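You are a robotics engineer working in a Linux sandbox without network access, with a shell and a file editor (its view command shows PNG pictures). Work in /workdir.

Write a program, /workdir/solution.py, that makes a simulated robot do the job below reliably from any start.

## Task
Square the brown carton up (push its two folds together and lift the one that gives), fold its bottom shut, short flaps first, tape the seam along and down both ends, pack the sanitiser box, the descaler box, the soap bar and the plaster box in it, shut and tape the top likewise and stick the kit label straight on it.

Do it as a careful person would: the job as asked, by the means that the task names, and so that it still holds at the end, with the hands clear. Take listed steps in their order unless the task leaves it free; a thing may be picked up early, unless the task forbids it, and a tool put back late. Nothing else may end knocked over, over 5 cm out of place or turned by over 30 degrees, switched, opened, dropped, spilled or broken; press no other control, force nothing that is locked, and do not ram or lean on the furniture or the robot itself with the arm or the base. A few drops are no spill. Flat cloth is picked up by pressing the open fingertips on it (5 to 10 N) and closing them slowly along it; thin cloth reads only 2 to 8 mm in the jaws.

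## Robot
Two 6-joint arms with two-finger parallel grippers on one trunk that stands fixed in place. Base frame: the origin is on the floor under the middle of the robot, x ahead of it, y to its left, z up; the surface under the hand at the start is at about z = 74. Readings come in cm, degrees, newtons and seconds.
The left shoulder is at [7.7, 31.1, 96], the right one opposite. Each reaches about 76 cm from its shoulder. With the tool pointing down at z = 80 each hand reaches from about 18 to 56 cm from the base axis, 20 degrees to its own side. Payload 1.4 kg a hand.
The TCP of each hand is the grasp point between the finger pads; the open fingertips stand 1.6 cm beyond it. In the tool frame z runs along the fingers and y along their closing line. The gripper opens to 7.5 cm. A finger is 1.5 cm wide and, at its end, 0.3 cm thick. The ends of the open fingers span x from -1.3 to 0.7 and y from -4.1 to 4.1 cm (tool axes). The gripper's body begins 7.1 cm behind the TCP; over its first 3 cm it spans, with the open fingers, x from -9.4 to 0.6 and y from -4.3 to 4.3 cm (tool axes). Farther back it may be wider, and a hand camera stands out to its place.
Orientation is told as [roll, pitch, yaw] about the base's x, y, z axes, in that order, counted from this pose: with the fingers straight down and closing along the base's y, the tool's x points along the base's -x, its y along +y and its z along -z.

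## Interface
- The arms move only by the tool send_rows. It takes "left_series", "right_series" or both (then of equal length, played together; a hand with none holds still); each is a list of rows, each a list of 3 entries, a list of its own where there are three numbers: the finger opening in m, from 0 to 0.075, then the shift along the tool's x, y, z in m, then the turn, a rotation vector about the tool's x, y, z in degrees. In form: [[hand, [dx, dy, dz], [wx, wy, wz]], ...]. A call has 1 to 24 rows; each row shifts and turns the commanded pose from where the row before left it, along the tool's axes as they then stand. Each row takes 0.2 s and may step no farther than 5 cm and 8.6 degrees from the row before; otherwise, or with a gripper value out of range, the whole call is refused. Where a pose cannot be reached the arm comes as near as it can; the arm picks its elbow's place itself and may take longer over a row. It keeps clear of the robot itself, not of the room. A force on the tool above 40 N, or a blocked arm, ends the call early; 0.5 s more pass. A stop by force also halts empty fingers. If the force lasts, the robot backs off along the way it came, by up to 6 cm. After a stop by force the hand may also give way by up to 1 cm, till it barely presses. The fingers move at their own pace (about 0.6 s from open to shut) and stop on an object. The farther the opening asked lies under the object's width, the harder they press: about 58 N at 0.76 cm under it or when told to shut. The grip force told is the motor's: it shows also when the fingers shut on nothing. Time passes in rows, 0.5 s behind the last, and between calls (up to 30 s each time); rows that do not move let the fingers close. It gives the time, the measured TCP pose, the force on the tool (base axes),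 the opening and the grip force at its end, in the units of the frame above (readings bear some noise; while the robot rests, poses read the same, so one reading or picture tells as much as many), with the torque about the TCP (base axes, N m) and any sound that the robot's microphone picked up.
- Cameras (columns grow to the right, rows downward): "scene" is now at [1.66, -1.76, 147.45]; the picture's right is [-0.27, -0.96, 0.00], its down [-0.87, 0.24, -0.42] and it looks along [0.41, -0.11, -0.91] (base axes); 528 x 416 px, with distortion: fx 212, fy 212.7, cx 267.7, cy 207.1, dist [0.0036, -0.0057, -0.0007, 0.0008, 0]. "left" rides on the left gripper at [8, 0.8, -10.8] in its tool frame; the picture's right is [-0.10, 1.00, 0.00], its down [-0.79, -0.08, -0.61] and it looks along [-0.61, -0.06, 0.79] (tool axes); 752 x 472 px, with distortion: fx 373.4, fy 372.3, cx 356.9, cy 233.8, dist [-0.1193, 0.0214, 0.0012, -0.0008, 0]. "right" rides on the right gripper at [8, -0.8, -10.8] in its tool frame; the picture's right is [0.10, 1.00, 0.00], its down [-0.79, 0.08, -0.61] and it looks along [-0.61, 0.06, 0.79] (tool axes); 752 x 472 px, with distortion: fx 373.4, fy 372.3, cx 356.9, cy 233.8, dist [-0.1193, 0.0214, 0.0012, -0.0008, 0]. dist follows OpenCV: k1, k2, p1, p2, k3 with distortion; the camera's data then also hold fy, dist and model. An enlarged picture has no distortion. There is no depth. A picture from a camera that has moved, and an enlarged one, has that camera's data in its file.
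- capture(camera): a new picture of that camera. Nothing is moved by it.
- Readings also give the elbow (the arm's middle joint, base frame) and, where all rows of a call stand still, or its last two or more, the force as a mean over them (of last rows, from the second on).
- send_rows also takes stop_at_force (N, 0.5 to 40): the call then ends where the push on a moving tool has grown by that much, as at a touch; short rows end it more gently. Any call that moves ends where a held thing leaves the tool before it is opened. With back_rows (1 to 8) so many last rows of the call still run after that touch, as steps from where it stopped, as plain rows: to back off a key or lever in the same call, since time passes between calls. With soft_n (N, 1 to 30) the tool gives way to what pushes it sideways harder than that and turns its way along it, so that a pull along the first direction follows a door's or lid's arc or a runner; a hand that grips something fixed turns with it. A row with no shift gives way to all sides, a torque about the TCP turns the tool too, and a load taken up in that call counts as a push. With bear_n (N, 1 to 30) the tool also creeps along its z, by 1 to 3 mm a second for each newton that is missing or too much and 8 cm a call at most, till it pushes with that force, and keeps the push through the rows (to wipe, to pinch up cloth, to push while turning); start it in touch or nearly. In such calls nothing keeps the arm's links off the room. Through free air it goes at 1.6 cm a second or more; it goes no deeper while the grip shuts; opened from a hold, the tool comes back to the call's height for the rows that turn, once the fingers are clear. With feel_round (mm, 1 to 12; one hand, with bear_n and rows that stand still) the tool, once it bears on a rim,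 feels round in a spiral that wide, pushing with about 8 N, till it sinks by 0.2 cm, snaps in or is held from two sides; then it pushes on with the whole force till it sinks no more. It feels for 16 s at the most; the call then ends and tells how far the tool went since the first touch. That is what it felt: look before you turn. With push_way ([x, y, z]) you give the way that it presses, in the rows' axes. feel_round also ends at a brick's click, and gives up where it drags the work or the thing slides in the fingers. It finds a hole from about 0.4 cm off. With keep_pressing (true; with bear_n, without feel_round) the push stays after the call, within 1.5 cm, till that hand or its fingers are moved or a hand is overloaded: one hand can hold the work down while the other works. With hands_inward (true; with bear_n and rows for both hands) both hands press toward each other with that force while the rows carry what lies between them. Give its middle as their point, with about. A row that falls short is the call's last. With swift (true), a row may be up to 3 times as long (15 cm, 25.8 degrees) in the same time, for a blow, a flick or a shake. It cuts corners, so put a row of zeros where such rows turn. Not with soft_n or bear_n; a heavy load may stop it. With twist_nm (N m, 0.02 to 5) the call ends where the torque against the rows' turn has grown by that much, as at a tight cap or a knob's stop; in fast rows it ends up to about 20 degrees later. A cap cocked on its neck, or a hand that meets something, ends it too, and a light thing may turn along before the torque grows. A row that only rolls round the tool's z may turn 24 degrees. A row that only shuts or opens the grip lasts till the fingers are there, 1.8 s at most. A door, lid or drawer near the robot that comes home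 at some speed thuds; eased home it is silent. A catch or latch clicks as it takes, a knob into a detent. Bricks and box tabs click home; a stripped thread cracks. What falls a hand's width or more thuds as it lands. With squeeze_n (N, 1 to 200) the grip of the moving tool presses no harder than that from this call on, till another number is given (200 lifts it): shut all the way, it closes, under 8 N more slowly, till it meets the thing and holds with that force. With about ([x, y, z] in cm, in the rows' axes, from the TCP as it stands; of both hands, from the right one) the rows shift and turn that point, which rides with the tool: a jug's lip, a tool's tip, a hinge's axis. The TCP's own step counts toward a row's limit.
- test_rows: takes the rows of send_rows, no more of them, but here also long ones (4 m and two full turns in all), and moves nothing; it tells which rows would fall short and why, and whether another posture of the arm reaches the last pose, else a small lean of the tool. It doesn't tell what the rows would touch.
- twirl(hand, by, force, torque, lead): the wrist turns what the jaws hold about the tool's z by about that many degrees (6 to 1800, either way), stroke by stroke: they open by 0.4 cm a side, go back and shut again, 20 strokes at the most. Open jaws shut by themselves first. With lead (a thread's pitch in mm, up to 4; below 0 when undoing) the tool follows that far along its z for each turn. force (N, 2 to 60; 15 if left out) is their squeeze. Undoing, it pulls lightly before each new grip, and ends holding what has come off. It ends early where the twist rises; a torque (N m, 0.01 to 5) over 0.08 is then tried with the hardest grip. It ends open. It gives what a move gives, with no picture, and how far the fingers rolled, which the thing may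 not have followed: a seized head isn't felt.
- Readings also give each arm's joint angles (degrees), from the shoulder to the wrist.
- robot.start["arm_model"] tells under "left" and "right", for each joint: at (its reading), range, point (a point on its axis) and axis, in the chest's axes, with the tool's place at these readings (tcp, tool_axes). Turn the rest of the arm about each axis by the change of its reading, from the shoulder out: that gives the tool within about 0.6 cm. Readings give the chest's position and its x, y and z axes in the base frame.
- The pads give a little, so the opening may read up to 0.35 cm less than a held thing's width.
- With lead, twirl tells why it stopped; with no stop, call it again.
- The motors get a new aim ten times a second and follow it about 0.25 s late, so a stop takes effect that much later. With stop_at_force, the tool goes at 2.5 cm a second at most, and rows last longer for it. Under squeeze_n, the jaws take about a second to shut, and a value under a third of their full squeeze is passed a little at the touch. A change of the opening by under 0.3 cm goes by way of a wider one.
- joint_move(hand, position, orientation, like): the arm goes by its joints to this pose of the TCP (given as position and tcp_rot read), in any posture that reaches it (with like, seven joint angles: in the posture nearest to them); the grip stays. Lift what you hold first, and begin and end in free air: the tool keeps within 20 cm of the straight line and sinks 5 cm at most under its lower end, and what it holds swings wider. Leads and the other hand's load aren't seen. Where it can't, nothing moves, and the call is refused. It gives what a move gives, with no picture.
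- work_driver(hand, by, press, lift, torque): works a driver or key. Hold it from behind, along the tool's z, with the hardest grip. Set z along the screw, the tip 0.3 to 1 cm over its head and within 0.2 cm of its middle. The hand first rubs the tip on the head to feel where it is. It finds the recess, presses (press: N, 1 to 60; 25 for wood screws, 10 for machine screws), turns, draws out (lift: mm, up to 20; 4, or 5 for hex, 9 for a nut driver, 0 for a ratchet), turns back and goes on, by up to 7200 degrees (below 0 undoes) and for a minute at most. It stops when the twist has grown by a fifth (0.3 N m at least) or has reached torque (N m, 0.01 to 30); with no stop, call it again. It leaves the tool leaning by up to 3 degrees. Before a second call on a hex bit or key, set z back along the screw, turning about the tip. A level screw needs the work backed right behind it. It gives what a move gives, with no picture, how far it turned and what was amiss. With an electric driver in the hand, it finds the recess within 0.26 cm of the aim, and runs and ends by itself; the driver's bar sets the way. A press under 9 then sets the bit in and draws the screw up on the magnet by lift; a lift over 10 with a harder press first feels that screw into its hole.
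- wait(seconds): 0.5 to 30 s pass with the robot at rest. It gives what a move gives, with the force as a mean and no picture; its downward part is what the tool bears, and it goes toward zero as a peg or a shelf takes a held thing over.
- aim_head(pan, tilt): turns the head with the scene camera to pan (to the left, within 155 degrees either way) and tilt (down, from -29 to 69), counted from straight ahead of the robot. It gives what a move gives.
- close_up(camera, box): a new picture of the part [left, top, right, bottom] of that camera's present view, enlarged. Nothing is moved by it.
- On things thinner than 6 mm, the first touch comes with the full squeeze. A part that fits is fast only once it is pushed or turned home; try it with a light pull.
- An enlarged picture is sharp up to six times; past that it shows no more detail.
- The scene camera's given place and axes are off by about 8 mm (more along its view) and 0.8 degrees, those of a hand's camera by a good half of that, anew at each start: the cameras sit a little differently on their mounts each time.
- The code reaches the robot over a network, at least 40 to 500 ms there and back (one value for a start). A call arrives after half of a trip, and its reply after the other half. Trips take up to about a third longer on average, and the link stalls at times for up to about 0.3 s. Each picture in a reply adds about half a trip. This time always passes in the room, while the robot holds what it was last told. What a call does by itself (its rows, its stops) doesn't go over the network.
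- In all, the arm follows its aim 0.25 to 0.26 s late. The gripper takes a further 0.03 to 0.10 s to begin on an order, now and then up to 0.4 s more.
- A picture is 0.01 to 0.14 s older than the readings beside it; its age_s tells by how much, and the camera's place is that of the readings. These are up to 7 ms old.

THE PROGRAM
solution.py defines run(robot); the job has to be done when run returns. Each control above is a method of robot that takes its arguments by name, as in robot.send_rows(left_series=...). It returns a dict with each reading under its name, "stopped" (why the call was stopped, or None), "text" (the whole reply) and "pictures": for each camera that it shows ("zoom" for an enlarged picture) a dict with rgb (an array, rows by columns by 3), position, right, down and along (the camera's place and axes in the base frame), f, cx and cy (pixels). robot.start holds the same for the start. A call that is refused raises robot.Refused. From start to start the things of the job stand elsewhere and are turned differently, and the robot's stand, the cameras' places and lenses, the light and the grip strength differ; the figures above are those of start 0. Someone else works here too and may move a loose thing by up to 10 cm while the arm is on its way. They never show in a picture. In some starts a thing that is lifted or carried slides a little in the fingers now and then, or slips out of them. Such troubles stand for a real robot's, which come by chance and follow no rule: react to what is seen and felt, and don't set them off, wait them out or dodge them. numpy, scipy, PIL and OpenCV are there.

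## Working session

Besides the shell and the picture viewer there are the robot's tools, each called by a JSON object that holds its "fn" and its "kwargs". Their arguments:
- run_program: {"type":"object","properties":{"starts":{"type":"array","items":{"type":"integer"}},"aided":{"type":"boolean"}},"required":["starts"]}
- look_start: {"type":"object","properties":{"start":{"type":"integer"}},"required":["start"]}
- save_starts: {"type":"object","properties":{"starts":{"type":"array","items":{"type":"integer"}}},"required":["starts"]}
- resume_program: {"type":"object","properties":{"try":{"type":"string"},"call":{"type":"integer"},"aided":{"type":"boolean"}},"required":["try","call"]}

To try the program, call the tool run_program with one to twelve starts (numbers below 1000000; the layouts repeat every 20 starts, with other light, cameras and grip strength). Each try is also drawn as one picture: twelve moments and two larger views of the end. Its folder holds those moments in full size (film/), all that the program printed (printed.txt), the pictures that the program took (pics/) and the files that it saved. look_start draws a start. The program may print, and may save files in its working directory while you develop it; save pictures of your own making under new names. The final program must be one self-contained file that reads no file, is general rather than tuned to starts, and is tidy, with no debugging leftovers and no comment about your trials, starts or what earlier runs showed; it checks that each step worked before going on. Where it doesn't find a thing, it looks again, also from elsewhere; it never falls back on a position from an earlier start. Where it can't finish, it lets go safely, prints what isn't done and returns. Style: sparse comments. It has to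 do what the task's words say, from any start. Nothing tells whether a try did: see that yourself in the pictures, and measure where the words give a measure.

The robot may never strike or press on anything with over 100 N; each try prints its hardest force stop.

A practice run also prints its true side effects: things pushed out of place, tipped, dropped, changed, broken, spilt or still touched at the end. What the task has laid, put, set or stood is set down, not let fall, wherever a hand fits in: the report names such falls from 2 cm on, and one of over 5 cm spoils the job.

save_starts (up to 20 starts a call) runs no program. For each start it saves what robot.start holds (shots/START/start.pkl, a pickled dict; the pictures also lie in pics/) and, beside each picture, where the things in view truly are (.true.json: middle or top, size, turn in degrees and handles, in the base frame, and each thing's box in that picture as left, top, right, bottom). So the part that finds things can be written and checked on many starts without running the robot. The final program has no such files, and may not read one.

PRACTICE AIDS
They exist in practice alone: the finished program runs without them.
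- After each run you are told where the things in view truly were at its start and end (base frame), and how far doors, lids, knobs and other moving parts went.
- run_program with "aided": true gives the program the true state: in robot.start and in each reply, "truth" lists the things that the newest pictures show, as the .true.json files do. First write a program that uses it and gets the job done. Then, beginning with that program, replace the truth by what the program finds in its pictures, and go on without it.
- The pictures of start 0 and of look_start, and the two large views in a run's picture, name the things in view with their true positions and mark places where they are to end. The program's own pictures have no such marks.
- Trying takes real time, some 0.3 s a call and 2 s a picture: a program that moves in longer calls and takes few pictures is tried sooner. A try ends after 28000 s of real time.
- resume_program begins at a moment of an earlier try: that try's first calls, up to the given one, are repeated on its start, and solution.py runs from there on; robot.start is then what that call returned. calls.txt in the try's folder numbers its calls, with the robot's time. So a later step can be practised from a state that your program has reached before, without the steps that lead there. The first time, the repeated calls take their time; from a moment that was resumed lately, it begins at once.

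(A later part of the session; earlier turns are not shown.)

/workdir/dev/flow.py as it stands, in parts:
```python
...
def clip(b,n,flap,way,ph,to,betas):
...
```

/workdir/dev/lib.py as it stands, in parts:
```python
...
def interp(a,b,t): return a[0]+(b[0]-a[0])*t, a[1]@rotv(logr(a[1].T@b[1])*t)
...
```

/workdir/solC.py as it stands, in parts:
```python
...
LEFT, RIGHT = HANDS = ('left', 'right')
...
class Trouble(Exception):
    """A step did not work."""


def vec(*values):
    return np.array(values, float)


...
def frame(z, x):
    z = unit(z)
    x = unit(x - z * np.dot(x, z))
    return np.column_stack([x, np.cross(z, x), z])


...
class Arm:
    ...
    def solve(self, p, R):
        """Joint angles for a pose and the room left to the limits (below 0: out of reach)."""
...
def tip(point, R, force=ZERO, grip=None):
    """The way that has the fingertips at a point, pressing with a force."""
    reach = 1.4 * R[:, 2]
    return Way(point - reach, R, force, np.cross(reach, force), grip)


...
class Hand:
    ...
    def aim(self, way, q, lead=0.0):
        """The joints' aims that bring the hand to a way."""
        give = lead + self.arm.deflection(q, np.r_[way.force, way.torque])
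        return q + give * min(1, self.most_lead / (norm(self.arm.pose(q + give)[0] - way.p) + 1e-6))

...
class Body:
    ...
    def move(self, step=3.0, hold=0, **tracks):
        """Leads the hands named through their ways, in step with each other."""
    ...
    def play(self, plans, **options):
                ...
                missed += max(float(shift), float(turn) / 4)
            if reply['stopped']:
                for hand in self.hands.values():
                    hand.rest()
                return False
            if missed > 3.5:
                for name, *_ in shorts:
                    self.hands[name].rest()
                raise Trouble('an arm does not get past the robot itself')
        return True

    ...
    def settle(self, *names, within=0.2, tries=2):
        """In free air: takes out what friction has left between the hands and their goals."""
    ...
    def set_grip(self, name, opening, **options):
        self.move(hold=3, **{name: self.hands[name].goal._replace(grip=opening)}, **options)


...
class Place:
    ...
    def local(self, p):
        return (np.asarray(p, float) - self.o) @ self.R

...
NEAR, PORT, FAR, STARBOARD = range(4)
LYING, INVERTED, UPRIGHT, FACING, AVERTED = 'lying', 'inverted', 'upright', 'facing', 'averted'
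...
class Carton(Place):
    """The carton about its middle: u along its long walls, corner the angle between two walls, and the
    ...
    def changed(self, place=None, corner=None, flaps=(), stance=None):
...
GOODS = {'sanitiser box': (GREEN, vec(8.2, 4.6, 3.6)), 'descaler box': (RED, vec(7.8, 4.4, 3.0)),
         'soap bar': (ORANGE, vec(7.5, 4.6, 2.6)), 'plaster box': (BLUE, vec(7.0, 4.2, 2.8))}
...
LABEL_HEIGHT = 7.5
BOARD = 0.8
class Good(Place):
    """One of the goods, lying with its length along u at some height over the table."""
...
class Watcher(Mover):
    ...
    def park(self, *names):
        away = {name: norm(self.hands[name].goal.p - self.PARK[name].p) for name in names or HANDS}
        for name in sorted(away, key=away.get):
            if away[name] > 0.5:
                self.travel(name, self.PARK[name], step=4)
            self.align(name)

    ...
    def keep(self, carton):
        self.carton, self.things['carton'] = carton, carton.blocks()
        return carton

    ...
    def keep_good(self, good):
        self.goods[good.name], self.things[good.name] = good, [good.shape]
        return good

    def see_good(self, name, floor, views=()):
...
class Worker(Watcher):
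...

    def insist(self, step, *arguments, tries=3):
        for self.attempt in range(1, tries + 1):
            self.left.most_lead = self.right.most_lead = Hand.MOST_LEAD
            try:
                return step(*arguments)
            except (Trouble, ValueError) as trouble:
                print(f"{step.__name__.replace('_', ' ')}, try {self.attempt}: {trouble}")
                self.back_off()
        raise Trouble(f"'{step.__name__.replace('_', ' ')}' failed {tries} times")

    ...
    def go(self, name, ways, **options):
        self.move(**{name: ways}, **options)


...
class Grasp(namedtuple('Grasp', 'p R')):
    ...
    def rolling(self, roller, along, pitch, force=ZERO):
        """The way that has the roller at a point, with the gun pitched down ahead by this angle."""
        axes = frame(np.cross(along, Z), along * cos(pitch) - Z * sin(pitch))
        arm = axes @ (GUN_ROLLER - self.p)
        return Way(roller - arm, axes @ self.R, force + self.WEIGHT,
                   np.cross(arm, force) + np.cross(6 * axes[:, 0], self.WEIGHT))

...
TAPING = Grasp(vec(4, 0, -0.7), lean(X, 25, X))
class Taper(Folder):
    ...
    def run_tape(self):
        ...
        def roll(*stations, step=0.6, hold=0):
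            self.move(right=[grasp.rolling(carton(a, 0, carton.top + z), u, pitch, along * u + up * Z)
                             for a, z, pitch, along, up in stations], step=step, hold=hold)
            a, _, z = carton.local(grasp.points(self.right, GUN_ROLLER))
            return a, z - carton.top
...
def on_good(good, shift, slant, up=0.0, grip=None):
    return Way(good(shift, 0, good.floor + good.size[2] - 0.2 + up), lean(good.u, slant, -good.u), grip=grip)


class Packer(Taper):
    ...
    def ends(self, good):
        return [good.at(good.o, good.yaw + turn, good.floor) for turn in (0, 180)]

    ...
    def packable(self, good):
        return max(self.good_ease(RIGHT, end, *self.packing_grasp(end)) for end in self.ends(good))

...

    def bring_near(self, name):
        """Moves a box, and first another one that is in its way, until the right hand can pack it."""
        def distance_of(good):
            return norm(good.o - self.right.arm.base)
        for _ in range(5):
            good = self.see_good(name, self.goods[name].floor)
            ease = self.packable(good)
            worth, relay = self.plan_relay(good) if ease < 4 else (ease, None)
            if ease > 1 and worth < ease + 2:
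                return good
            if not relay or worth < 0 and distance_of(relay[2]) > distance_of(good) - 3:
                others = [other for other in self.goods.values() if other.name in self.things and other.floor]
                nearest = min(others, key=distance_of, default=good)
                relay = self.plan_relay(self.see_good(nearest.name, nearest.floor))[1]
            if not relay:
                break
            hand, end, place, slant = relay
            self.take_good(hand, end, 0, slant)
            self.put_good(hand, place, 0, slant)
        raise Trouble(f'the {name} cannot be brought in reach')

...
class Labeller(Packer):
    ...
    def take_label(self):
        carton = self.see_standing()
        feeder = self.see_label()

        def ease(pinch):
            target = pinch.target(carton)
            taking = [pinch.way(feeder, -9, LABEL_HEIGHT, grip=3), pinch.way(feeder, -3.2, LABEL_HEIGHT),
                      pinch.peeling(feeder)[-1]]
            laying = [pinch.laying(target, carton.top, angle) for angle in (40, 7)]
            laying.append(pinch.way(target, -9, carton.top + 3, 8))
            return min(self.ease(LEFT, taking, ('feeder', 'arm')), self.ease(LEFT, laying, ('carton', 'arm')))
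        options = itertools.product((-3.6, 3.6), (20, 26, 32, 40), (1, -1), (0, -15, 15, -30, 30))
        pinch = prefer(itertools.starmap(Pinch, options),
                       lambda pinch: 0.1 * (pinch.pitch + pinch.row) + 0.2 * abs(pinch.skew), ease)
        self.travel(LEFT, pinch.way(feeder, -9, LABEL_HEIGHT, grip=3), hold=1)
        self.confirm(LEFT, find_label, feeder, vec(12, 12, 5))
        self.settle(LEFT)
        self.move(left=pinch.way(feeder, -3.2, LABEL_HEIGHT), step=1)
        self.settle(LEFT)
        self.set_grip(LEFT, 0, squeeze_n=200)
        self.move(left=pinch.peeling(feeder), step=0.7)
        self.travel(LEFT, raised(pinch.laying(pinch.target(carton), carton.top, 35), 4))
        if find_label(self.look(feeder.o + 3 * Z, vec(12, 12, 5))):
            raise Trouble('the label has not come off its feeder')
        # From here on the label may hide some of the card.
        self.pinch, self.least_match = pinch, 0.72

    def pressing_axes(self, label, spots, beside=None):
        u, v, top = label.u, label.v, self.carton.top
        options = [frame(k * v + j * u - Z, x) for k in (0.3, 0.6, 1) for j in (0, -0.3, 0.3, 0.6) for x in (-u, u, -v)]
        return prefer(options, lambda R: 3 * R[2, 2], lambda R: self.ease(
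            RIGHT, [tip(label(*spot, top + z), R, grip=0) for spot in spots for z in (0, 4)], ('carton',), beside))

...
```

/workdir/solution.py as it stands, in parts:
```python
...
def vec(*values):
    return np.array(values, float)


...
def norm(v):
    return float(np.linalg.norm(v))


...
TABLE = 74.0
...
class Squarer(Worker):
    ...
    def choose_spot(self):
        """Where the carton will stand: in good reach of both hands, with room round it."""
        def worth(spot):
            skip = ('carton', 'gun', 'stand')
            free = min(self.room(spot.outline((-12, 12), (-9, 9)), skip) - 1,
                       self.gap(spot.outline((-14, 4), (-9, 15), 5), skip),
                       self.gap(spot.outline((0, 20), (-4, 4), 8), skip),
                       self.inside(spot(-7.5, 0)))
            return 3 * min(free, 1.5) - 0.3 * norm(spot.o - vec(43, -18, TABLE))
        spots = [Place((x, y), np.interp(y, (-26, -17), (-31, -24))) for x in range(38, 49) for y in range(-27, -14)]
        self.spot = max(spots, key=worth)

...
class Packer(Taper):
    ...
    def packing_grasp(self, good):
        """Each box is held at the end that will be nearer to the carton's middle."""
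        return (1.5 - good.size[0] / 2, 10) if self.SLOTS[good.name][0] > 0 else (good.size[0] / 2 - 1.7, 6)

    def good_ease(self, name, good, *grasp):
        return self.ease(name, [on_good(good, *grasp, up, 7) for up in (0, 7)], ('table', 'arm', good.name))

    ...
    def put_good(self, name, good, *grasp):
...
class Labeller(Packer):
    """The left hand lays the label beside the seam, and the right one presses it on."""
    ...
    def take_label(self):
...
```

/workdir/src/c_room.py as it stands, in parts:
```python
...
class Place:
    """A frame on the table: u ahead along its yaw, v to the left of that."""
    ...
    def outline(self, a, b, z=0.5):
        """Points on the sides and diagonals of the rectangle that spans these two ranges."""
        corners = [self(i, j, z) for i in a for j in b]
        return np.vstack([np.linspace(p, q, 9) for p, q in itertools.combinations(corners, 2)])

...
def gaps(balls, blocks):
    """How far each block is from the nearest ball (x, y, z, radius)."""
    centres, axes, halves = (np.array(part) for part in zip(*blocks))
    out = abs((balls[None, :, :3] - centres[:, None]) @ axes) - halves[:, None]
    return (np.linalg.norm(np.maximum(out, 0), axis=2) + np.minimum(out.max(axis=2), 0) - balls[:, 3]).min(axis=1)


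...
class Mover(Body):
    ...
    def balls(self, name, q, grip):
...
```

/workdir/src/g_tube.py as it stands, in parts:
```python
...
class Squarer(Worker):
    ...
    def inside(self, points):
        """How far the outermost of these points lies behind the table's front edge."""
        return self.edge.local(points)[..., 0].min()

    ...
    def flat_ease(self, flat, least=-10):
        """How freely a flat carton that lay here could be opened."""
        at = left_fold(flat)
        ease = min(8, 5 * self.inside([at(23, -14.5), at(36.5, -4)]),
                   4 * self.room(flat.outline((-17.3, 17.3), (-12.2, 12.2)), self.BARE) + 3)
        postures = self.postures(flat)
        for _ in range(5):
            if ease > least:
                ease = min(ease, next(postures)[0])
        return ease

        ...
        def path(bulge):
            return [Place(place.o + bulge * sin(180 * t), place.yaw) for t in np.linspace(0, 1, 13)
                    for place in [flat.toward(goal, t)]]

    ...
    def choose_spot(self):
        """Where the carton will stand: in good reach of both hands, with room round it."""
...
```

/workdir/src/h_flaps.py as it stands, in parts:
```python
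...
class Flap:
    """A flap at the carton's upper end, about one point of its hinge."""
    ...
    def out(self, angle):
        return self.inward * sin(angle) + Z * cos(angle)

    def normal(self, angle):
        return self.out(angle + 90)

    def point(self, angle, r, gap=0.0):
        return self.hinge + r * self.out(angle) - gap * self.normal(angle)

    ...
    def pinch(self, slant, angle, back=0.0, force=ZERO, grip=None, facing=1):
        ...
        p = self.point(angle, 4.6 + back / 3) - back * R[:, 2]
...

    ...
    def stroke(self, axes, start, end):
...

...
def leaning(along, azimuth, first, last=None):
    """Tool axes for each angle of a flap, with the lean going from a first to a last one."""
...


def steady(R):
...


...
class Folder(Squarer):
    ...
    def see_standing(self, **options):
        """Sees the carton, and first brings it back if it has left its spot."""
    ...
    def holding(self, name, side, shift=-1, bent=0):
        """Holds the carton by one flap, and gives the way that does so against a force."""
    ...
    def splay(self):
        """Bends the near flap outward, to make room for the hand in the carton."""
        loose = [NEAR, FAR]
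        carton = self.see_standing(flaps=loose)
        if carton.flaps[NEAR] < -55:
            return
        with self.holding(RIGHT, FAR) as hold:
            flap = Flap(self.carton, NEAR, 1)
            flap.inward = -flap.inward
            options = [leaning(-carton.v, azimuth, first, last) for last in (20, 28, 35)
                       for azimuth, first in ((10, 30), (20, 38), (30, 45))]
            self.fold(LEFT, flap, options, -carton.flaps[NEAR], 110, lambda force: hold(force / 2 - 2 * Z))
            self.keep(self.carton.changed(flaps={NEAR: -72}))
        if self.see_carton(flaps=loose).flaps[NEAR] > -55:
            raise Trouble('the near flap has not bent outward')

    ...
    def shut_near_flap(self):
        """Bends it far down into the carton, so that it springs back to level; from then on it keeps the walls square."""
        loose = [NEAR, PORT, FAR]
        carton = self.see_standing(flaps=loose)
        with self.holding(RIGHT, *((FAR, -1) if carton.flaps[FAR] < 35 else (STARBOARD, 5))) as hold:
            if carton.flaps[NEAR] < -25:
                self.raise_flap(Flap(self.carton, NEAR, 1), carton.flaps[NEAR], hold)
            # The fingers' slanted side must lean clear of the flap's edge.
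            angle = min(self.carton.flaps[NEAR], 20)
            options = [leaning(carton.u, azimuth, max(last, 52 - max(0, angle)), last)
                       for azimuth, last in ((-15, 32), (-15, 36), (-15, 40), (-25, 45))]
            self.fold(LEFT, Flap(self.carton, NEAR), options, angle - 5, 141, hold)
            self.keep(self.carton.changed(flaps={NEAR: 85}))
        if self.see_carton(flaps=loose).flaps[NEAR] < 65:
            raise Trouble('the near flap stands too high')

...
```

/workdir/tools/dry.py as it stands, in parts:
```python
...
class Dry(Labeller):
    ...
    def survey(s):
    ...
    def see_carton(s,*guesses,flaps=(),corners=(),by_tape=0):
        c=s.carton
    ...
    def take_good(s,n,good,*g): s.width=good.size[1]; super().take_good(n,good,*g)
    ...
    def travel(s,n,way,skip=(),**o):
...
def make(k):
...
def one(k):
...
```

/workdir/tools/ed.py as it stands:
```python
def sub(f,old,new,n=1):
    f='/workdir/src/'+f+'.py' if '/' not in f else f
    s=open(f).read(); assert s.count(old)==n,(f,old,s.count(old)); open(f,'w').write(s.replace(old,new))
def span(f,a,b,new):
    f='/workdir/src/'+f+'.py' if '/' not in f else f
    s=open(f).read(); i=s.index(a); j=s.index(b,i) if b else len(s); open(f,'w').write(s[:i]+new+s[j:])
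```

```bash
cd /workdir; PYTHONPATH=tools python - <<'E'
from ed import *
# crowded boxes
sub('j_pack','''    def bring_near(self, name):
''','''    def part(self, good):
        """Pushes a box away from a neighbour that leaves no room for a finger, and tells whether there was one."""
        others = [other for other in self.goods.values() if other.name in self.things and other.name != good.name]

        def room(side):
            flank = np.array([good(a, side * good.size[1] / 2, good.floor + 1.5) for a in (-2, 0, 2)])
            return min(((gaps(np.c_[flank, np.zeros(3)], [other.shape]).min(), other) for other in others),
                       key=lambda pair: pair[0], default=(9, None))
        side = min((1, -1), key=lambda side: room(side)[0])
        gap, neighbour = room(side)
        by = min(3.4 - gap, (room(-side)[0] - gap) / 2)
        if gap > 2.5 or by < 0.5:
            return False

        def ways(end, slant):
            aside = side * good.v * (good.size[1] / 2 + np.clip(0.6 * gap, 0.45, 0.8) - 3.5)
            return [way._replace(p=way.p + aside - side * shift * good.v)
                    for up, shift in ((7, 0), (3, 0), (0, 0), (0, by + 0.9), (0, by), (7, by))
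                    for way in [on_good(end, 0, slant, up, 7)]]
        name, *grasp = max(itertools.product(HANDS, self.ends(good), range(-40, 41, 10)), key=lambda option: min(
            9, self.ease(option[0], ways(*option[1:]), ('table', 'arm', *GOODS))) - 0.04 * abs(option[2]))
        above, near, *pushing, clear = ways(*grasp)
        self.travel(name, above)
        self.go(name, near, step=2)
        self.settle(name)
        self.go(name, pushing, step=0.5)
        self.go(name, clear, step=2)
        self.park(name)
        self.see_good(neighbour.name, neighbour.floor)
        return True

    def bring_near(self, name):
''')
sub('j_pack','''        for _ in range(5):
            good = self.see_good(name, self.goods[name].floor)
            ease = self.packable(good)
''','''        for turn in range(8):
            good = self.see_good(name, self.goods[name].floor)
            if turn < 3 and self.part(good):
                continue
            ease = self.packable(good)
''')
# carton fit when the near flap is not where it was believed
sub('h_flaps','''        loose = [NEAR, PORT, FAR]
        carton = self.see_standing(flaps=loose)
        with self.holding(RIGHT, *(''','''        loose = [NEAR, PORT, FAR]
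        if self.attempt > 1:
            self.see_carton(*[self.carton.changed(flaps={NEAR: angle}) for angle in (-72, -15, 15, 85)], flaps=loose)
        carton = self.see_standing(flaps=loose)
        with self.holding(RIGHT, *(''')
sub('h_flaps','''        loose = [NEAR, FAR]
        carton = self.see_standing(flaps=loose)
        if carton.flaps[NEAR] < -55:''','''        loose = [NEAR, FAR]
        if self.attempt > 1:
            self.see_carton(*[self.carton.changed(flaps={NEAR: angle}) for angle in (-72, -35, 0)], flaps=loose)
        carton = self.see_standing(flaps=loose)
        if carton.flaps[NEAR] < -55:''')
# label
sub('k_label','''        self.move(left=pinch.way(feeder, -3.2, LABEL_HEIGHT), step=1)
        self.settle(LEFT)
        self.set_grip(LEFT, 0, squeeze_n=200)
''','''        self.pinch_label(pinch, feeder)
''')
sub('k_label','''    def pressing_axes(self''','''    def pinch_label(self, pinch, feeder):
        """Shuts the fingers by small steps, and farther out if they meet the feeder's lip."""
        for a in -3.25, -3.6, -3.8:
            way = pinch.way(feeder, a, LABEL_HEIGHT, grip=3)
            self.move(left=way, step=1)
            self.settle(LEFT)
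            with contextlib.suppress(Trouble):
                self.move(left=[way._replace(grip=grip) for grip in (2.4, 2, 1.6, 1.2, 0.8, 0.4)], squeeze_n=200)
                self.set_grip(LEFT, 0)
                return
        raise Trouble('the fingers do not shut on the label')

    def pressing_axes(self''')
# taping close to the robot
sub('i_tape','''            self.move(right=[grasp.rolling(carton(a, 0, carton.top + z), u, pitch, along * u + up * Z)
                             for a, z, pitch, along, up in stations], step=step, hold=hold)
''','''            # Near the robot's stand the arm may fall short; the strip must still be finished and cut.
            with contextlib.suppress(Hindered):
                self.move(right=[grasp.rolling(carton(a, 0, carton.top + z), u, pitch, along * u + up * Z)
                                 for a, z, pitch, along, up in stations], step=step, hold=hold)
''')
sub('b_motion',"raise Trouble('an arm does not get past the robot itself')","raise Hindered('an arm does not get past the robot itself')")
sub('a_kin','''    """A step did not work."""
''','''    """A step did not work."""


class Hindered(Trouble):
    """An arm fell short of its way."""
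''')
sub('f_watch',"def insist(self, step, *arguments, tries=3):","def insist(self, step, *arguments, tries=4):")
E
grep -n "def set_grip" -A8 src/*.py; grep -n "'stand'\] =\|'stand':\|STAND" -A3 src/c_room.py | head -20; grep -n "self.spot" src/g_tube.py | head -20
cat > /tmp/t2.py <<'E'
import sys; sys.path.insert(0,'/workdir/tools'); sys.argv=sys.argv[:1]
from dry import *
for k in (1,12,7,4,9):
    s=make(k); s.survey(); s.choose_spot(); skip=('carton','gun','stand'); print(k,s.spot.o)
    if k in (1,12,7):
      for y in (-27,-25,-23,-21):
        print('  ',y,[ (x,*[round(float(v),1) for v in (s.room(p.outline((-12,12),(-9,9)),skip)-1,s.gap(p.outline((-14,4),(-9,15),5),skip),s.gap(p.outline((0,20),(-4,4),8),skip),s.inside(p(-7.5,0)))]) for x in (39,41,43) for p in [Place((x,y),np.interp(y,(-26,-17),(-31,-24)))]])
s=make(1); s.survey(); h=s.left
for pos in (40.4,-28,-26),(42,-27,-31),(42,-24,-30),(43,-18,-25):
  c=s.keep(Carton(INVERTED,(*pos,90,85,0,88,0))); u,v=c.u,c.v
  for sh in (-2,-5):
    flap=Flap(c,PORT,sh); out=[]
    for k,j in ((.6,.7),(.7,1),(.9,1.3),(1.3,1.3),(1.2,.8)):
        R=frame(-k*v+j*u-Z,-u); r=[]
        for ang in (15,45,90):
            w=tip(flap.point(ang,5.8,.5),R,9*flap.normal(ang)); q,room=h.arm.solve(w.p,w.R); r.append(round(h.aim(w,q)[2]-h.arm.BEND-8))
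        out.append((round(s.ease(LEFT,flap.stroke(steady(R),-10,90),('carton','arm'))),r))
    print(pos,sh,out)
h=s.right
for pos in (38.1,-24.2,-32),(39,-25,-30),(40,-25,-30),(41,-25,-30),(38.1,-24.2,-38),(40,-18,-25):
  c=s.keep(Carton(UPRIGHT,(*pos,90,90,90,90,90))); o=[]
  for a,z,p,f in ((-12.5,-1.5,42,7.5),(-12.5,-5,42,7.5),(-12.5,-5,54,7.5),(-14.5,-4,50,0),(-13,-1.5,42,0),(-12,1.3,42,0)):
    w=TAPING.rolling(c(a,0,c.top+z),c.u,p,f*c.u); q,room=h.arm.solve(w.p,w.R); o.append((round(room),round(gaps(s.balls(RIGHT,h.aim(w,q),2),s.things['stand']).min(),1)))
  print(pos,o)
E
python /tmp/t2.py
```

```text
src/b_motion.py:217:    def set_grip(self, name, opening, **options):
src/b_motion.py-218-        self.move(hold=3, **{name: self.hands[name].goal._replace(grip=opening)}, **options)
67:                       'stand': [Block(vec(0, 0, 86), np.eye(3), vec(16, 60, 4.5)),
68-                                 Block(vec(0, 0, 120), np.eye(3), vec(4, 4, 40))]}
69-        self.loads = {name: np.zeros((0, 4)) for name in HANDS}
70-
22:        self.spot = None
236:        self.spot = max(spots, key=worth)
241:        standing = self.carton.changed(self.spot, stance=INVERTED)
247:        standing = tube.changed(self.spot, stance=INVERTED)
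1 [ 42. -27.  74.]
   -27 [(39, -0.5, 0.6, 2.3, 13.6), (41, -0.5, 0.6, 0.5, 15.6), (43, -1.0, 0.6, -1.4, 17.6)]
   -25 [(39, -2.4, 0.6, 2.3, 13.5), (41, -2.4, 0.4, 0.4, 15.5), (43, -2.4, -0.2, -1.4, 17.5)]
   -23 [(39, -4.3, 0.0, 2.2, 13.4), (41, -4.3, -0.9, 0.4, 15.4), (43, -3.6, -1.3, -1.5, 17.4)]
   -21 [(39, -4.9, -1.2, 2.1, 13.3), (41, -4.9, -2.2, 0.3, 15.3), (43, -4.1, -2.5, -1.6, 17.3)]
12 [ 39. -25.  74.]
   -27 [(39, 3.6, 2.5, 11.9, 6.8), (41, 2.3, 1.7, 10.1, 8.8), (43, 2.0, 1.5, 8.2, 10.8)]
   -25 [(39, 1.8, 1.7, 11.8, 6.8), (41, 1.0, 1.4, 10.0, 8.8), (43, 0.0, 1.4, 8.1, 10.8)]
   -23 [(39, 0.6, 1.4, 11.7, 6.8), (41, -0.4, 1.4, 9.8, 8.8), (43, -0.9, 1.4, 8.0, 10.8)]
   -21 [(39, -0.9, 1.4, 11.1, 6.7), (41, -1.2, 1.2, 9.7, 8.7), (43, -2.2, 1.2, 7.8, 10.7)]
7 [ 43. -25.  74.]
   -27 [(39, 5.7, 3.2, 5.3, 13.6), (41, 3.9, 3.3, 3.4, 15.6), (43, 2.0, 3.5, 1.6, 17.6)]
   -25 [(39, 3.8, 1.6, 5.3, 13.5), (41, 3.9, 1.7, 3.4, 15.5), (43, 2.1, 1.9, 1.6, 17.5)]
   -23 [(39, 2.0, 1.2, 5.2, 13.4), (41, 2.0, 1.2, 3.3, 15.4), (43, 2.1, 1.3, 1.5, 17.4)]
   -21 [(39, 0.1, 1.2, 5.1, 13.3), (41, 0.2, 1.2, 3.3, 15.3), (43, 0.3, 1.2, 1.4, 17.3)]
4 [ 42. -18.  74.]
9 [ 42. -19.  74.]
(40.4, -28, -26) -2 [(-2, [2, -7, 6]), (13, [38, 36, 40]), (14, [53, 52, 55]), (14, [55, 54, 56]), (10, [32, 31, 35])]
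(40.4, -28, -26) -5 [(8, [29, 27, 32]), (14, [51, 49, 53]), (14, [64, 62, 65]), (14, [65, 65, 67]), (14, [47, 46, 50])]
(42, -27, -31) -2 [(-58, [-8, -7, -6]), (9, [31, 30, 36]), (14, [47, 47, 51]), (14, [46, 47, 50]), (-2, [12, 14, 22])]
(42, -27, -31) -5 [(3, [19, 19, 27]), (14, [46, 46, 50]), (14, [59, 59, 63]), (14, [59, 59, 63]), (9, [35, 37, 42])]
(42, -24, -30) -2 [(0, [14, 14, 24]), (14, [43, 44, 49]), (14, [57, 58, 61]), (14, [56, 57, 61]), (6, [30, 32, 39])]
(42, -24, -30) -5 [(11, [35, 36, 42]), (14, [55, 56, 61]), (14, [67, 68, 72]), (14, [67, 68, 71]), (14, [46, 48, 53])]
(43, -18, -25) -2 [(14, [43, 44, 50]), (14, [61, 62, 66]), (14, [72, 73, 77]), (14, [72, 73, 76]), (14, [52, 54, 59])]
(43, -18, -25) -5 [(14, [55, 56, 61]), (14, [70, 71, 76]), (14, [81, 82, 85]), (14, [81, 82, 85]), (14, [64, 65, 70])]
(38.1, -24.2, -32) [(14, np.float64(5.8)), (6, np.float64(3.2)), (11, np.float64(5.2)), (13, np.float64(4.1)), (14, np.float64(3.0)), (19, np.float64(3.9))]
(39, -25, -30) [(12, np.float64(6.9)), (4, np.float64(3.3)), (10, np.float64(5.4)), (11, np.float64(4.1)), (12, np.float64(4.8)), (18, np.float64(5.7))]
(40, -25, -30) [(11, np.float64(6.9)), (3, np.float64(3.3)), (10, np.float64(5.8)), (11, np.float64(4.2)), (11, np.float64(5.3)), (17, np.float64(6.3))]
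(41, -25, -30) [(10, np.float64(6.9)), (2, np.float64(3.3)), (9, np.float64(6.3)), (10, np.float64(4.3)), (10, np.float64(5.4)), (16, np.float64(6.9))]
(38.1, -24.2, -38) [(17, np.float64(3.5)), (10, np.float64(3.1)), (13, np.float64(5.0)), (16, np.float64(4.1)), (18, np.float64(2.7)), (22, np.float64(3.6))]
(40, -18, -25) [(13, np.float64(4.1)), (6, np.float64(3.2)), (11, np.float64(5.7)), (13, np.float64(2.9)), (13, np.float64(1.4)), (18, np.float64(2.4))]
```

```bash
cd /workdir; cat > /tmp/t2.py <<'E'
import sys; sys.path.insert(0,'/workdir/tools'); sys.argv=sys.argv[:1]
from dry import *
s=make(1); s.survey()
for pos in (40.4,-28,-26),(42,-27,-31),(39,-27,-31),(43,-25,-30),(39,-25,-30),(43,-18,-25):
  c=s.keep(Carton(INVERTED,(*pos,90,0,0,0,0))); u,v=c.u,c.v; flap=Flap(c,NEAR); print(pos)
  for name,opts in (LEFT,((-15,32),(-15,36),(-15,40),(-25,45),(-30,36),(-30,40),(-40,42),(-45,46))),(RIGHT,((0,32),(15,32),(30,32),(30,36),(45,40),(60,40))):
    for sh in (0,2.5) if name==LEFT else (0,):
      print('   ',name,sh,[(o,[round(s.ease(name,Flap(c,NEAR,sh).stroke(leaning(u,o[0],f,o[1]),-5,141),('carton','arm'))) for f in (52,)][0]) for o in opts])
# crowded boxes
for k,at in (0,(41.4,16.7,-93)),(8,(32.4,16.8,73)),(9,(46.5,14.8,-93)),(11,(31.5,29.3,93)),(4,None):
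    s=make(k); s.survey(); s.choose_spot(); s.keep(Carton(UPRIGHT,(*s.spot.o[:2],s.spot.yaw,90,-72,0,0,0))); s.park(); s.stepname='part'; s.notes={}
    g=s.keep_good(Good('sanitiser box',(*at[:2],0),at[2],BOARD)) if at else s.goods['sanitiser box']
    go=s.go; s.go=lambda n,w,**o:(print('     ',n,[g.local(x.p).round(1).tolist() for x in ([w] if isinstance(w,Way) else w)]),go(n,w,**o))
    print(k,s.part(g),s.notes,[(o.name[:2],g.local(o.o)[:2].round(1)) for o in s.goods.values()],[s.part(o) for o in s.goods.values()] if not at else '')
E
python /tmp/t2.py; grep -n "^def lean" -A6 src/*.py;  grep -n "^def prefer" -A14 src/*.py
```

```text
(40.4, -28, -26)
    left 0 [((-15, 32), -66), ((-15, 36), -59), ((-15, 40), -3), ((-25, 45), 10), ((-30, 36), -55), ((-30, 40), 2), ((-40, 42), 5), ((-45, 46), 11)]
    left 2.5 [((-15, 32), -60), ((-15, 36), -4), ((-15, 40), 3), ((-25, 45), 14), ((-30, 36), 0), ((-30, 40), 7), ((-40, 42), 10), ((-45, 46), 14)]
    right 0 [((0, 32), 14), ((15, 32), 14), ((30, 32), 14), ((30, 36), 14), ((45, 40), 14), ((60, 40), 14)]
(42, -27, -31)
    left 0 [((-15, 32), -64), ((-15, 36), -57), ((-15, 40), 0), ((-25, 45), 11), ((-30, 36), -55), ((-30, 40), 2), ((-40, 42), 3), ((-45, 46), 8)]
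    left 2.5 [((-15, 32), -59), ((-15, 36), -2), ((-15, 40), 4), ((-25, 45), 14), ((-30, 36), -1), ((-30, 40), 6), ((-40, 42), 7), ((-45, 46), 11)]
    right 0 [((0, 32), 14), ((15, 32), 14), ((30, 32), 14), ((30, 36), 14), ((45, 40), 14), ((60, 40), 14)]
(39, -27, -31)
    left 0 [((-15, 32), -59), ((-15, 36), -2), ((-15, 40), 5), ((-25, 45), 14), ((-30, 36), 1), ((-30, 40), 8), ((-40, 42), 10), ((-45, 46), 14)]
    left 2.5 [((-15, 32), -4), ((-15, 36), 3), ((-15, 40), 10), ((-25, 45), 14), ((-30, 36), 5), ((-30, 40), 12), ((-40, 42), 14), ((-45, 46), 14)]
    right 0 [((0, 32), 14), ((15, 32), 14), ((30, 32), 14), ((30, 36), 14), ((45, 40), 14), ((60, 40), 14)]
(43, -25, -30)
    left 0 [((-15, 32), -60), ((-15, 36), -3), ((-15, 40), 4), ((-25, 45), 14), ((-30, 36), -1), ((-30, 40), 6), ((-40, 42), 7), ((-45, 46), 12)]
    left 2.5 [((-15, 32), -55), ((-15, 36), 2), ((-15, 40), 9), ((-25, 45), 14), ((-30, 36), 3), ((-30, 40), 10), ((-40, 42), 11), ((-45, 46), 14)]
    right 0 [((0, 32), 14), ((15, 32), 14), ((30, 32), 14), ((30, 36), 14), ((45, 40), 14), ((60, 40), 14)]
(39, -25, -30)
    left 0 [((-15, 32), -2), ((-15, 36), 4), ((-15, 40), 11), ((-25, 45), 14), ((-30, 36), 7), ((-30, 40), 14), ((-40, 42), 14), ((-45, 46), 14)]
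    left 2.5 [((-15, 32), 2), ((-15, 36), 9), ((-15, 40), 14), ((-25, 45), 14), ((-30, 36), 11), ((-30, 40), 14), ((-40, 42), 14), ((-45, 46), 14)]
    right 0 [((0, 32), 14), ((15, 32), 14), ((30, 32), 14), ((30, 36), 14), ((45, 40), 14), ((60, 40), 14)]
(43, -18, -25)
    left 0 [((-15, 32), 11), ((-15, 36), 14), ((-15, 40), 14), ((-25, 45), 14), ((-30, 36), 14), ((-30, 40), 14), ((-40, 42), 14), ((-45, 46), 14)]
    left 2.5 [((-15, 32), 14), ((-15, 36), 14), ((-15, 40), 14), ((-25, 45), 14), ((-30, 36), 14), ((-30, 40), 14), ((-40, 42), 14), ((-45, 46), 14)]
    right 0 [((0, 32), 14), ((15, 32), 14), ((30, 32), 14), ((30, 36), 14), ((45, 40), 14), ((60, 40), 14)]
      left [[0.0, 0.7, 7.2]]
      left [[0.0, 0.7, 4.2], [0.0, 3.9, 4.2], [-0.0, 3.0, 4.2]]
      left [[-0.0, 3.0, 11.2]]
0 True {('part', '', 'l', 'sanitiser box'): np.float64(-1.65), ('part', '', 'l', 'soap bar'): np.float64(-0.31913723497682767)} [('sa', array([0., 0.])), ('de', array([11.3,  3.1])), ('so', array([-0.7, -5.4])), ('pl', array([11.3, -5.3]))] 
      left [[0.0, 0.4, 7.2]]
      left [[0.0, 0.4, 4.2], [0.0, 2.9, 4.2], [0.0, 2.0, 4.2]]
      left [[0.0, 2.0, 11.2]]
8 True {('part', '', 'l', 'sanitiser box'): np.float64(-1.6499999999999861), ('part', '', 'l', 'soap bar'): np.float64(-0.1654975635796777)} [('sa', array([0., 0.])), ('de', array([10.2,  3.1])), ('so', array([-1.2, -5.9])), ('pl', array([10.7, -5.3]))] 
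      left [[0.0, 0.7, 7.2]]
      left [[0.0, 0.7, 4.2], [0.0, 3.9, 4.2], [0.0, 3.0, 4.2]]
      left [[0.0, 3.0, 11.2]]
9 True {('part', '', 'l', 'sanitiser box'): np.float64(-1.65), ('part', '', 'l', 'soap bar'): np.float64(-0.4572634658007563)} [('sa', array([0., 0.])), ('de', array([11.8,  3.6])), ('so', array([ 0.3, -5.3])), ('pl', array([12.3, -4.8]))] 
      left [[-0.0, 0.6, 7.2]]
      left [[-0.0, 0.6, 4.2], [0.0, 3.8, 4.2], [-0.0, 2.9, 4.2]]
      left [[-0.0, 2.9, 11.2]]
11 True {('part', '', 'l', 'sanitiser box'): np.float64(-1.65), ('part', '', 'l', 'soap bar'): np.float64(-0.2926026509011578)} [('sa', array([0., 0.])), ('de', array([12. ,  3.2])), ('so', array([ 0.2, -5.6])), ('pl', array([12.2, -5.2]))] 
4 False {} [('sa', array([0., 0.])), ('de', array([12. ,  0.6])), ('so', array([ 0.5, -8.3])), ('pl', array([12.4, -7.8]))] [False, False, False, False]
src/b_motion.py:12:def lean(toward, angle, x):
src/b_motion.py-13-    """Tool axes that point down, the fingertips ahead toward one side by this angle."""
src/b_motion.py-14-    return frame(unit(toward) * sin(angle) - Z * cos(angle), x)
src/b_motion.py-15-
src/b_motion.py-16-
src/b_motion.py-17-def raised(way, by):
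src/b_motion.py-18-    return way._replace(p=way.p + by * Z)
--
src/h_flaps.py:45:def leaning(along, azimuth, first, last=None):
src/h_flaps.py-46-    """Tool axes for each angle of a flap, with the lean going from a first to a last one."""
src/h_flaps.py-47-    return lambda angle: lean(Rz(azimuth) @ along, np.interp(angle, (10, 70), (first, last or first)), -along)
src/h_flaps.py-48-
src/h_flaps.py-49-
src/h_flaps.py-50-def steady(R):
src/h_flaps.py-51-    return lambda angle: R
src/c_room.py:45:def prefer(options, cost_of, ease_of, enough=5):
src/c_room.py-46-    """The option with the most ease, which counts up to what is enough, for its cost."""
src/c_room.py-47-    best = (-np.inf, None)
src/c_room.py-48-    for option in sorted(options, key=cost_of):
src/c_room.py-49-        if enough - cost_of(option) > best[0]:
src/c_room.py-50-            best = max(best, (min(enough, ease_of(option)) - cost_of(option), option), key=lambda pair: pair[0])
src/c_room.py-51-    return best[1]
src/c_room.py-52-
src/c_room.py-53-
src/c_room.py-54-class Mover(Body):
src/c_room.py-55-    """The robot among the things that it knows of."""
src/c_room.py-56-
src/c_room.py-57-    FINGER = np.array([(x, r, z, r) for z, r, back in ((1.1, 0.35, -0.6), (-0.8, 0.45, -2.4), (-2.6, 0.7, -4.2),
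src/c_room.py-58-                                                       (-4.4, 0.95, -6.2), (-6.2, 1.2, -9.8))
src/c_room.py-59-                       for x in np.linspace(0.6 - r, back + r, 2 + int(-back / 3))])
```

```bash
cd /workdir; PYTHONPATH=tools python - <<'E'
from ed import *
sub('j_pack','''    def part(self, good):''','''    def part(self, good, deep):''')
sub('j_pack','''
        def ways(end, slant):
            aside = side * good.v * (good.size[1] / 2 + np.clip(0.6 * gap, 0.45, 0.8) - 3.5)
            return [way._replace(p=way.p + aside - side * shift * good.v)
                    for up, shift in ((7, 0), (3, 0), (0, 0), (0, by + 0.9), (0, by), (7, by))
                    for way in [on_good(end, 0, slant, up, 7)]]
''','''        # The finger goes into the gap, or else stays just above a lower neighbour.
        over = not deep and gap < 1.5 and neighbour.size[2] < good.size[2] - 0.7
        level, play = (0.9, 0.9) if over else (0, np.clip(0.5 * gap, 0.4, 0.8))

        def ways(end, slant):
            return [way._replace(p=way.p + side * good.v * (good.size[1] / 2 + play - 3.5 - shift))
                    for up, shift in ((7, 0), (3, 0), (level, 0), (level, by + play + 0.4), (level, by), (7, by))
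                    for way in [on_good(end, 0, slant, up, 7)]]
''')
sub('j_pack','''        above, near, *pushing, clear = ways(*grasp)
        self.travel(name, above)
        self.go(name, near, step=2)
        self.settle(name)
        self.go(name, pushing, step=0.5)
''','''        above, near, beside, *pushing, clear = ways(*grasp)
        self.travel(name, above)
        self.go(name, near, step=2)
        self.settle(name)
        self.go(name, beside, step=0.7)
        self.settle(name, tries=1)
        self.go(name, pushing, step=0.5)
''')
sub('j_pack',"if turn < 3 and self.part(good):","if turn < 4 and self.part(good, turn % 2):")
sub('f_watch',"tries=4):","tries=5):")
sub('g_tube','''            return 3 * min(free, 1.5) - 0.3 * norm(spot.o - vec(43, -18, TABLE))
''','''            stretch = max(0, norm((spot.o - self.left.arm.base)[:2]) - 65)
            return 3 * min(free, 1.5) - 0.3 * norm(spot.o - vec(43, -18, TABLE)) - 0.5 * stretch
''')
sub('g_tube',"for x in range(38, 49) for y in range(-27, -14)]","for x in range(39, 49) for y in range(-27, -14)]")
E
cat src/*.py > full.py; cp full.py solution.py; cat >> solution.py <<'E'


def run(robot):
    job = Labeller(robot)
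    job.insist(job.survey); job.choose_spot()
    part = job.part
    def told(good, deep):
        r = part(good, deep); print('part', deep, r, good.o.round(1), [(o.name[:2], good.local(o.o)[:2].round(1).tolist()) for o in job.goods.values()]); return r
    job.part = told
    def test():
        good = job.bring_near('sanitiser box')
        grasp = job.packing_grasp(good)
        good = max(job.ends(good), key=lambda end: job.good_ease(RIGHT, end, *grasp))
        job.take_good(RIGHT, good, *grasp); print('taken'); job.put_good(RIGHT, good, *grasp)
    try: job.insist(test, tries=3)
    except Trouble as t: print(t)
    job.see_standing = lambda: Carton(UPRIGHT, (*job.spot.o[:2], job.spot.yaw, 90, 90, 90, 90, 90))
    try: job.take_label(); print('label', job.pinch)
    except Trouble as t: print(t)
E
python - <<'E'
import sys; sys.path.insert(0,'/workdir/tools'); sys.argv=sys.argv[:1]
from dry import *
o=[]
for k in range(20):
    s=make(k); s.survey(); s.choose_spot(); o.append((k,*s.spot.o[:2].astype(int).tolist()))
print(o, s.left.arm.base)
s=make(0); s.survey(); s.park(); print(s.part(s.keep_good(Good('sanitiser box',(41.4,16.7,0),-93,BOARD)),0))
E
python -m py_compile solution.py
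```

```text
[(0, 43, -18), (1, 39, -27), (2, 43, -18), (3, 43, -18), (4, 42, -18), (5, 39, -18), (6, 43, -18), (7, 43, -22), (8, 43, -18), (9, 42, -19), (10, 43, -18), (11, 40, -19), (12, 39, -25), (13, 44, -22), (14, 40, -18), (15, 43, -18), (16, 42, -21), (17, 42, -18), (18, 42, -18), (19, 43, -18)] [ 6. 30. 96.]
True
```

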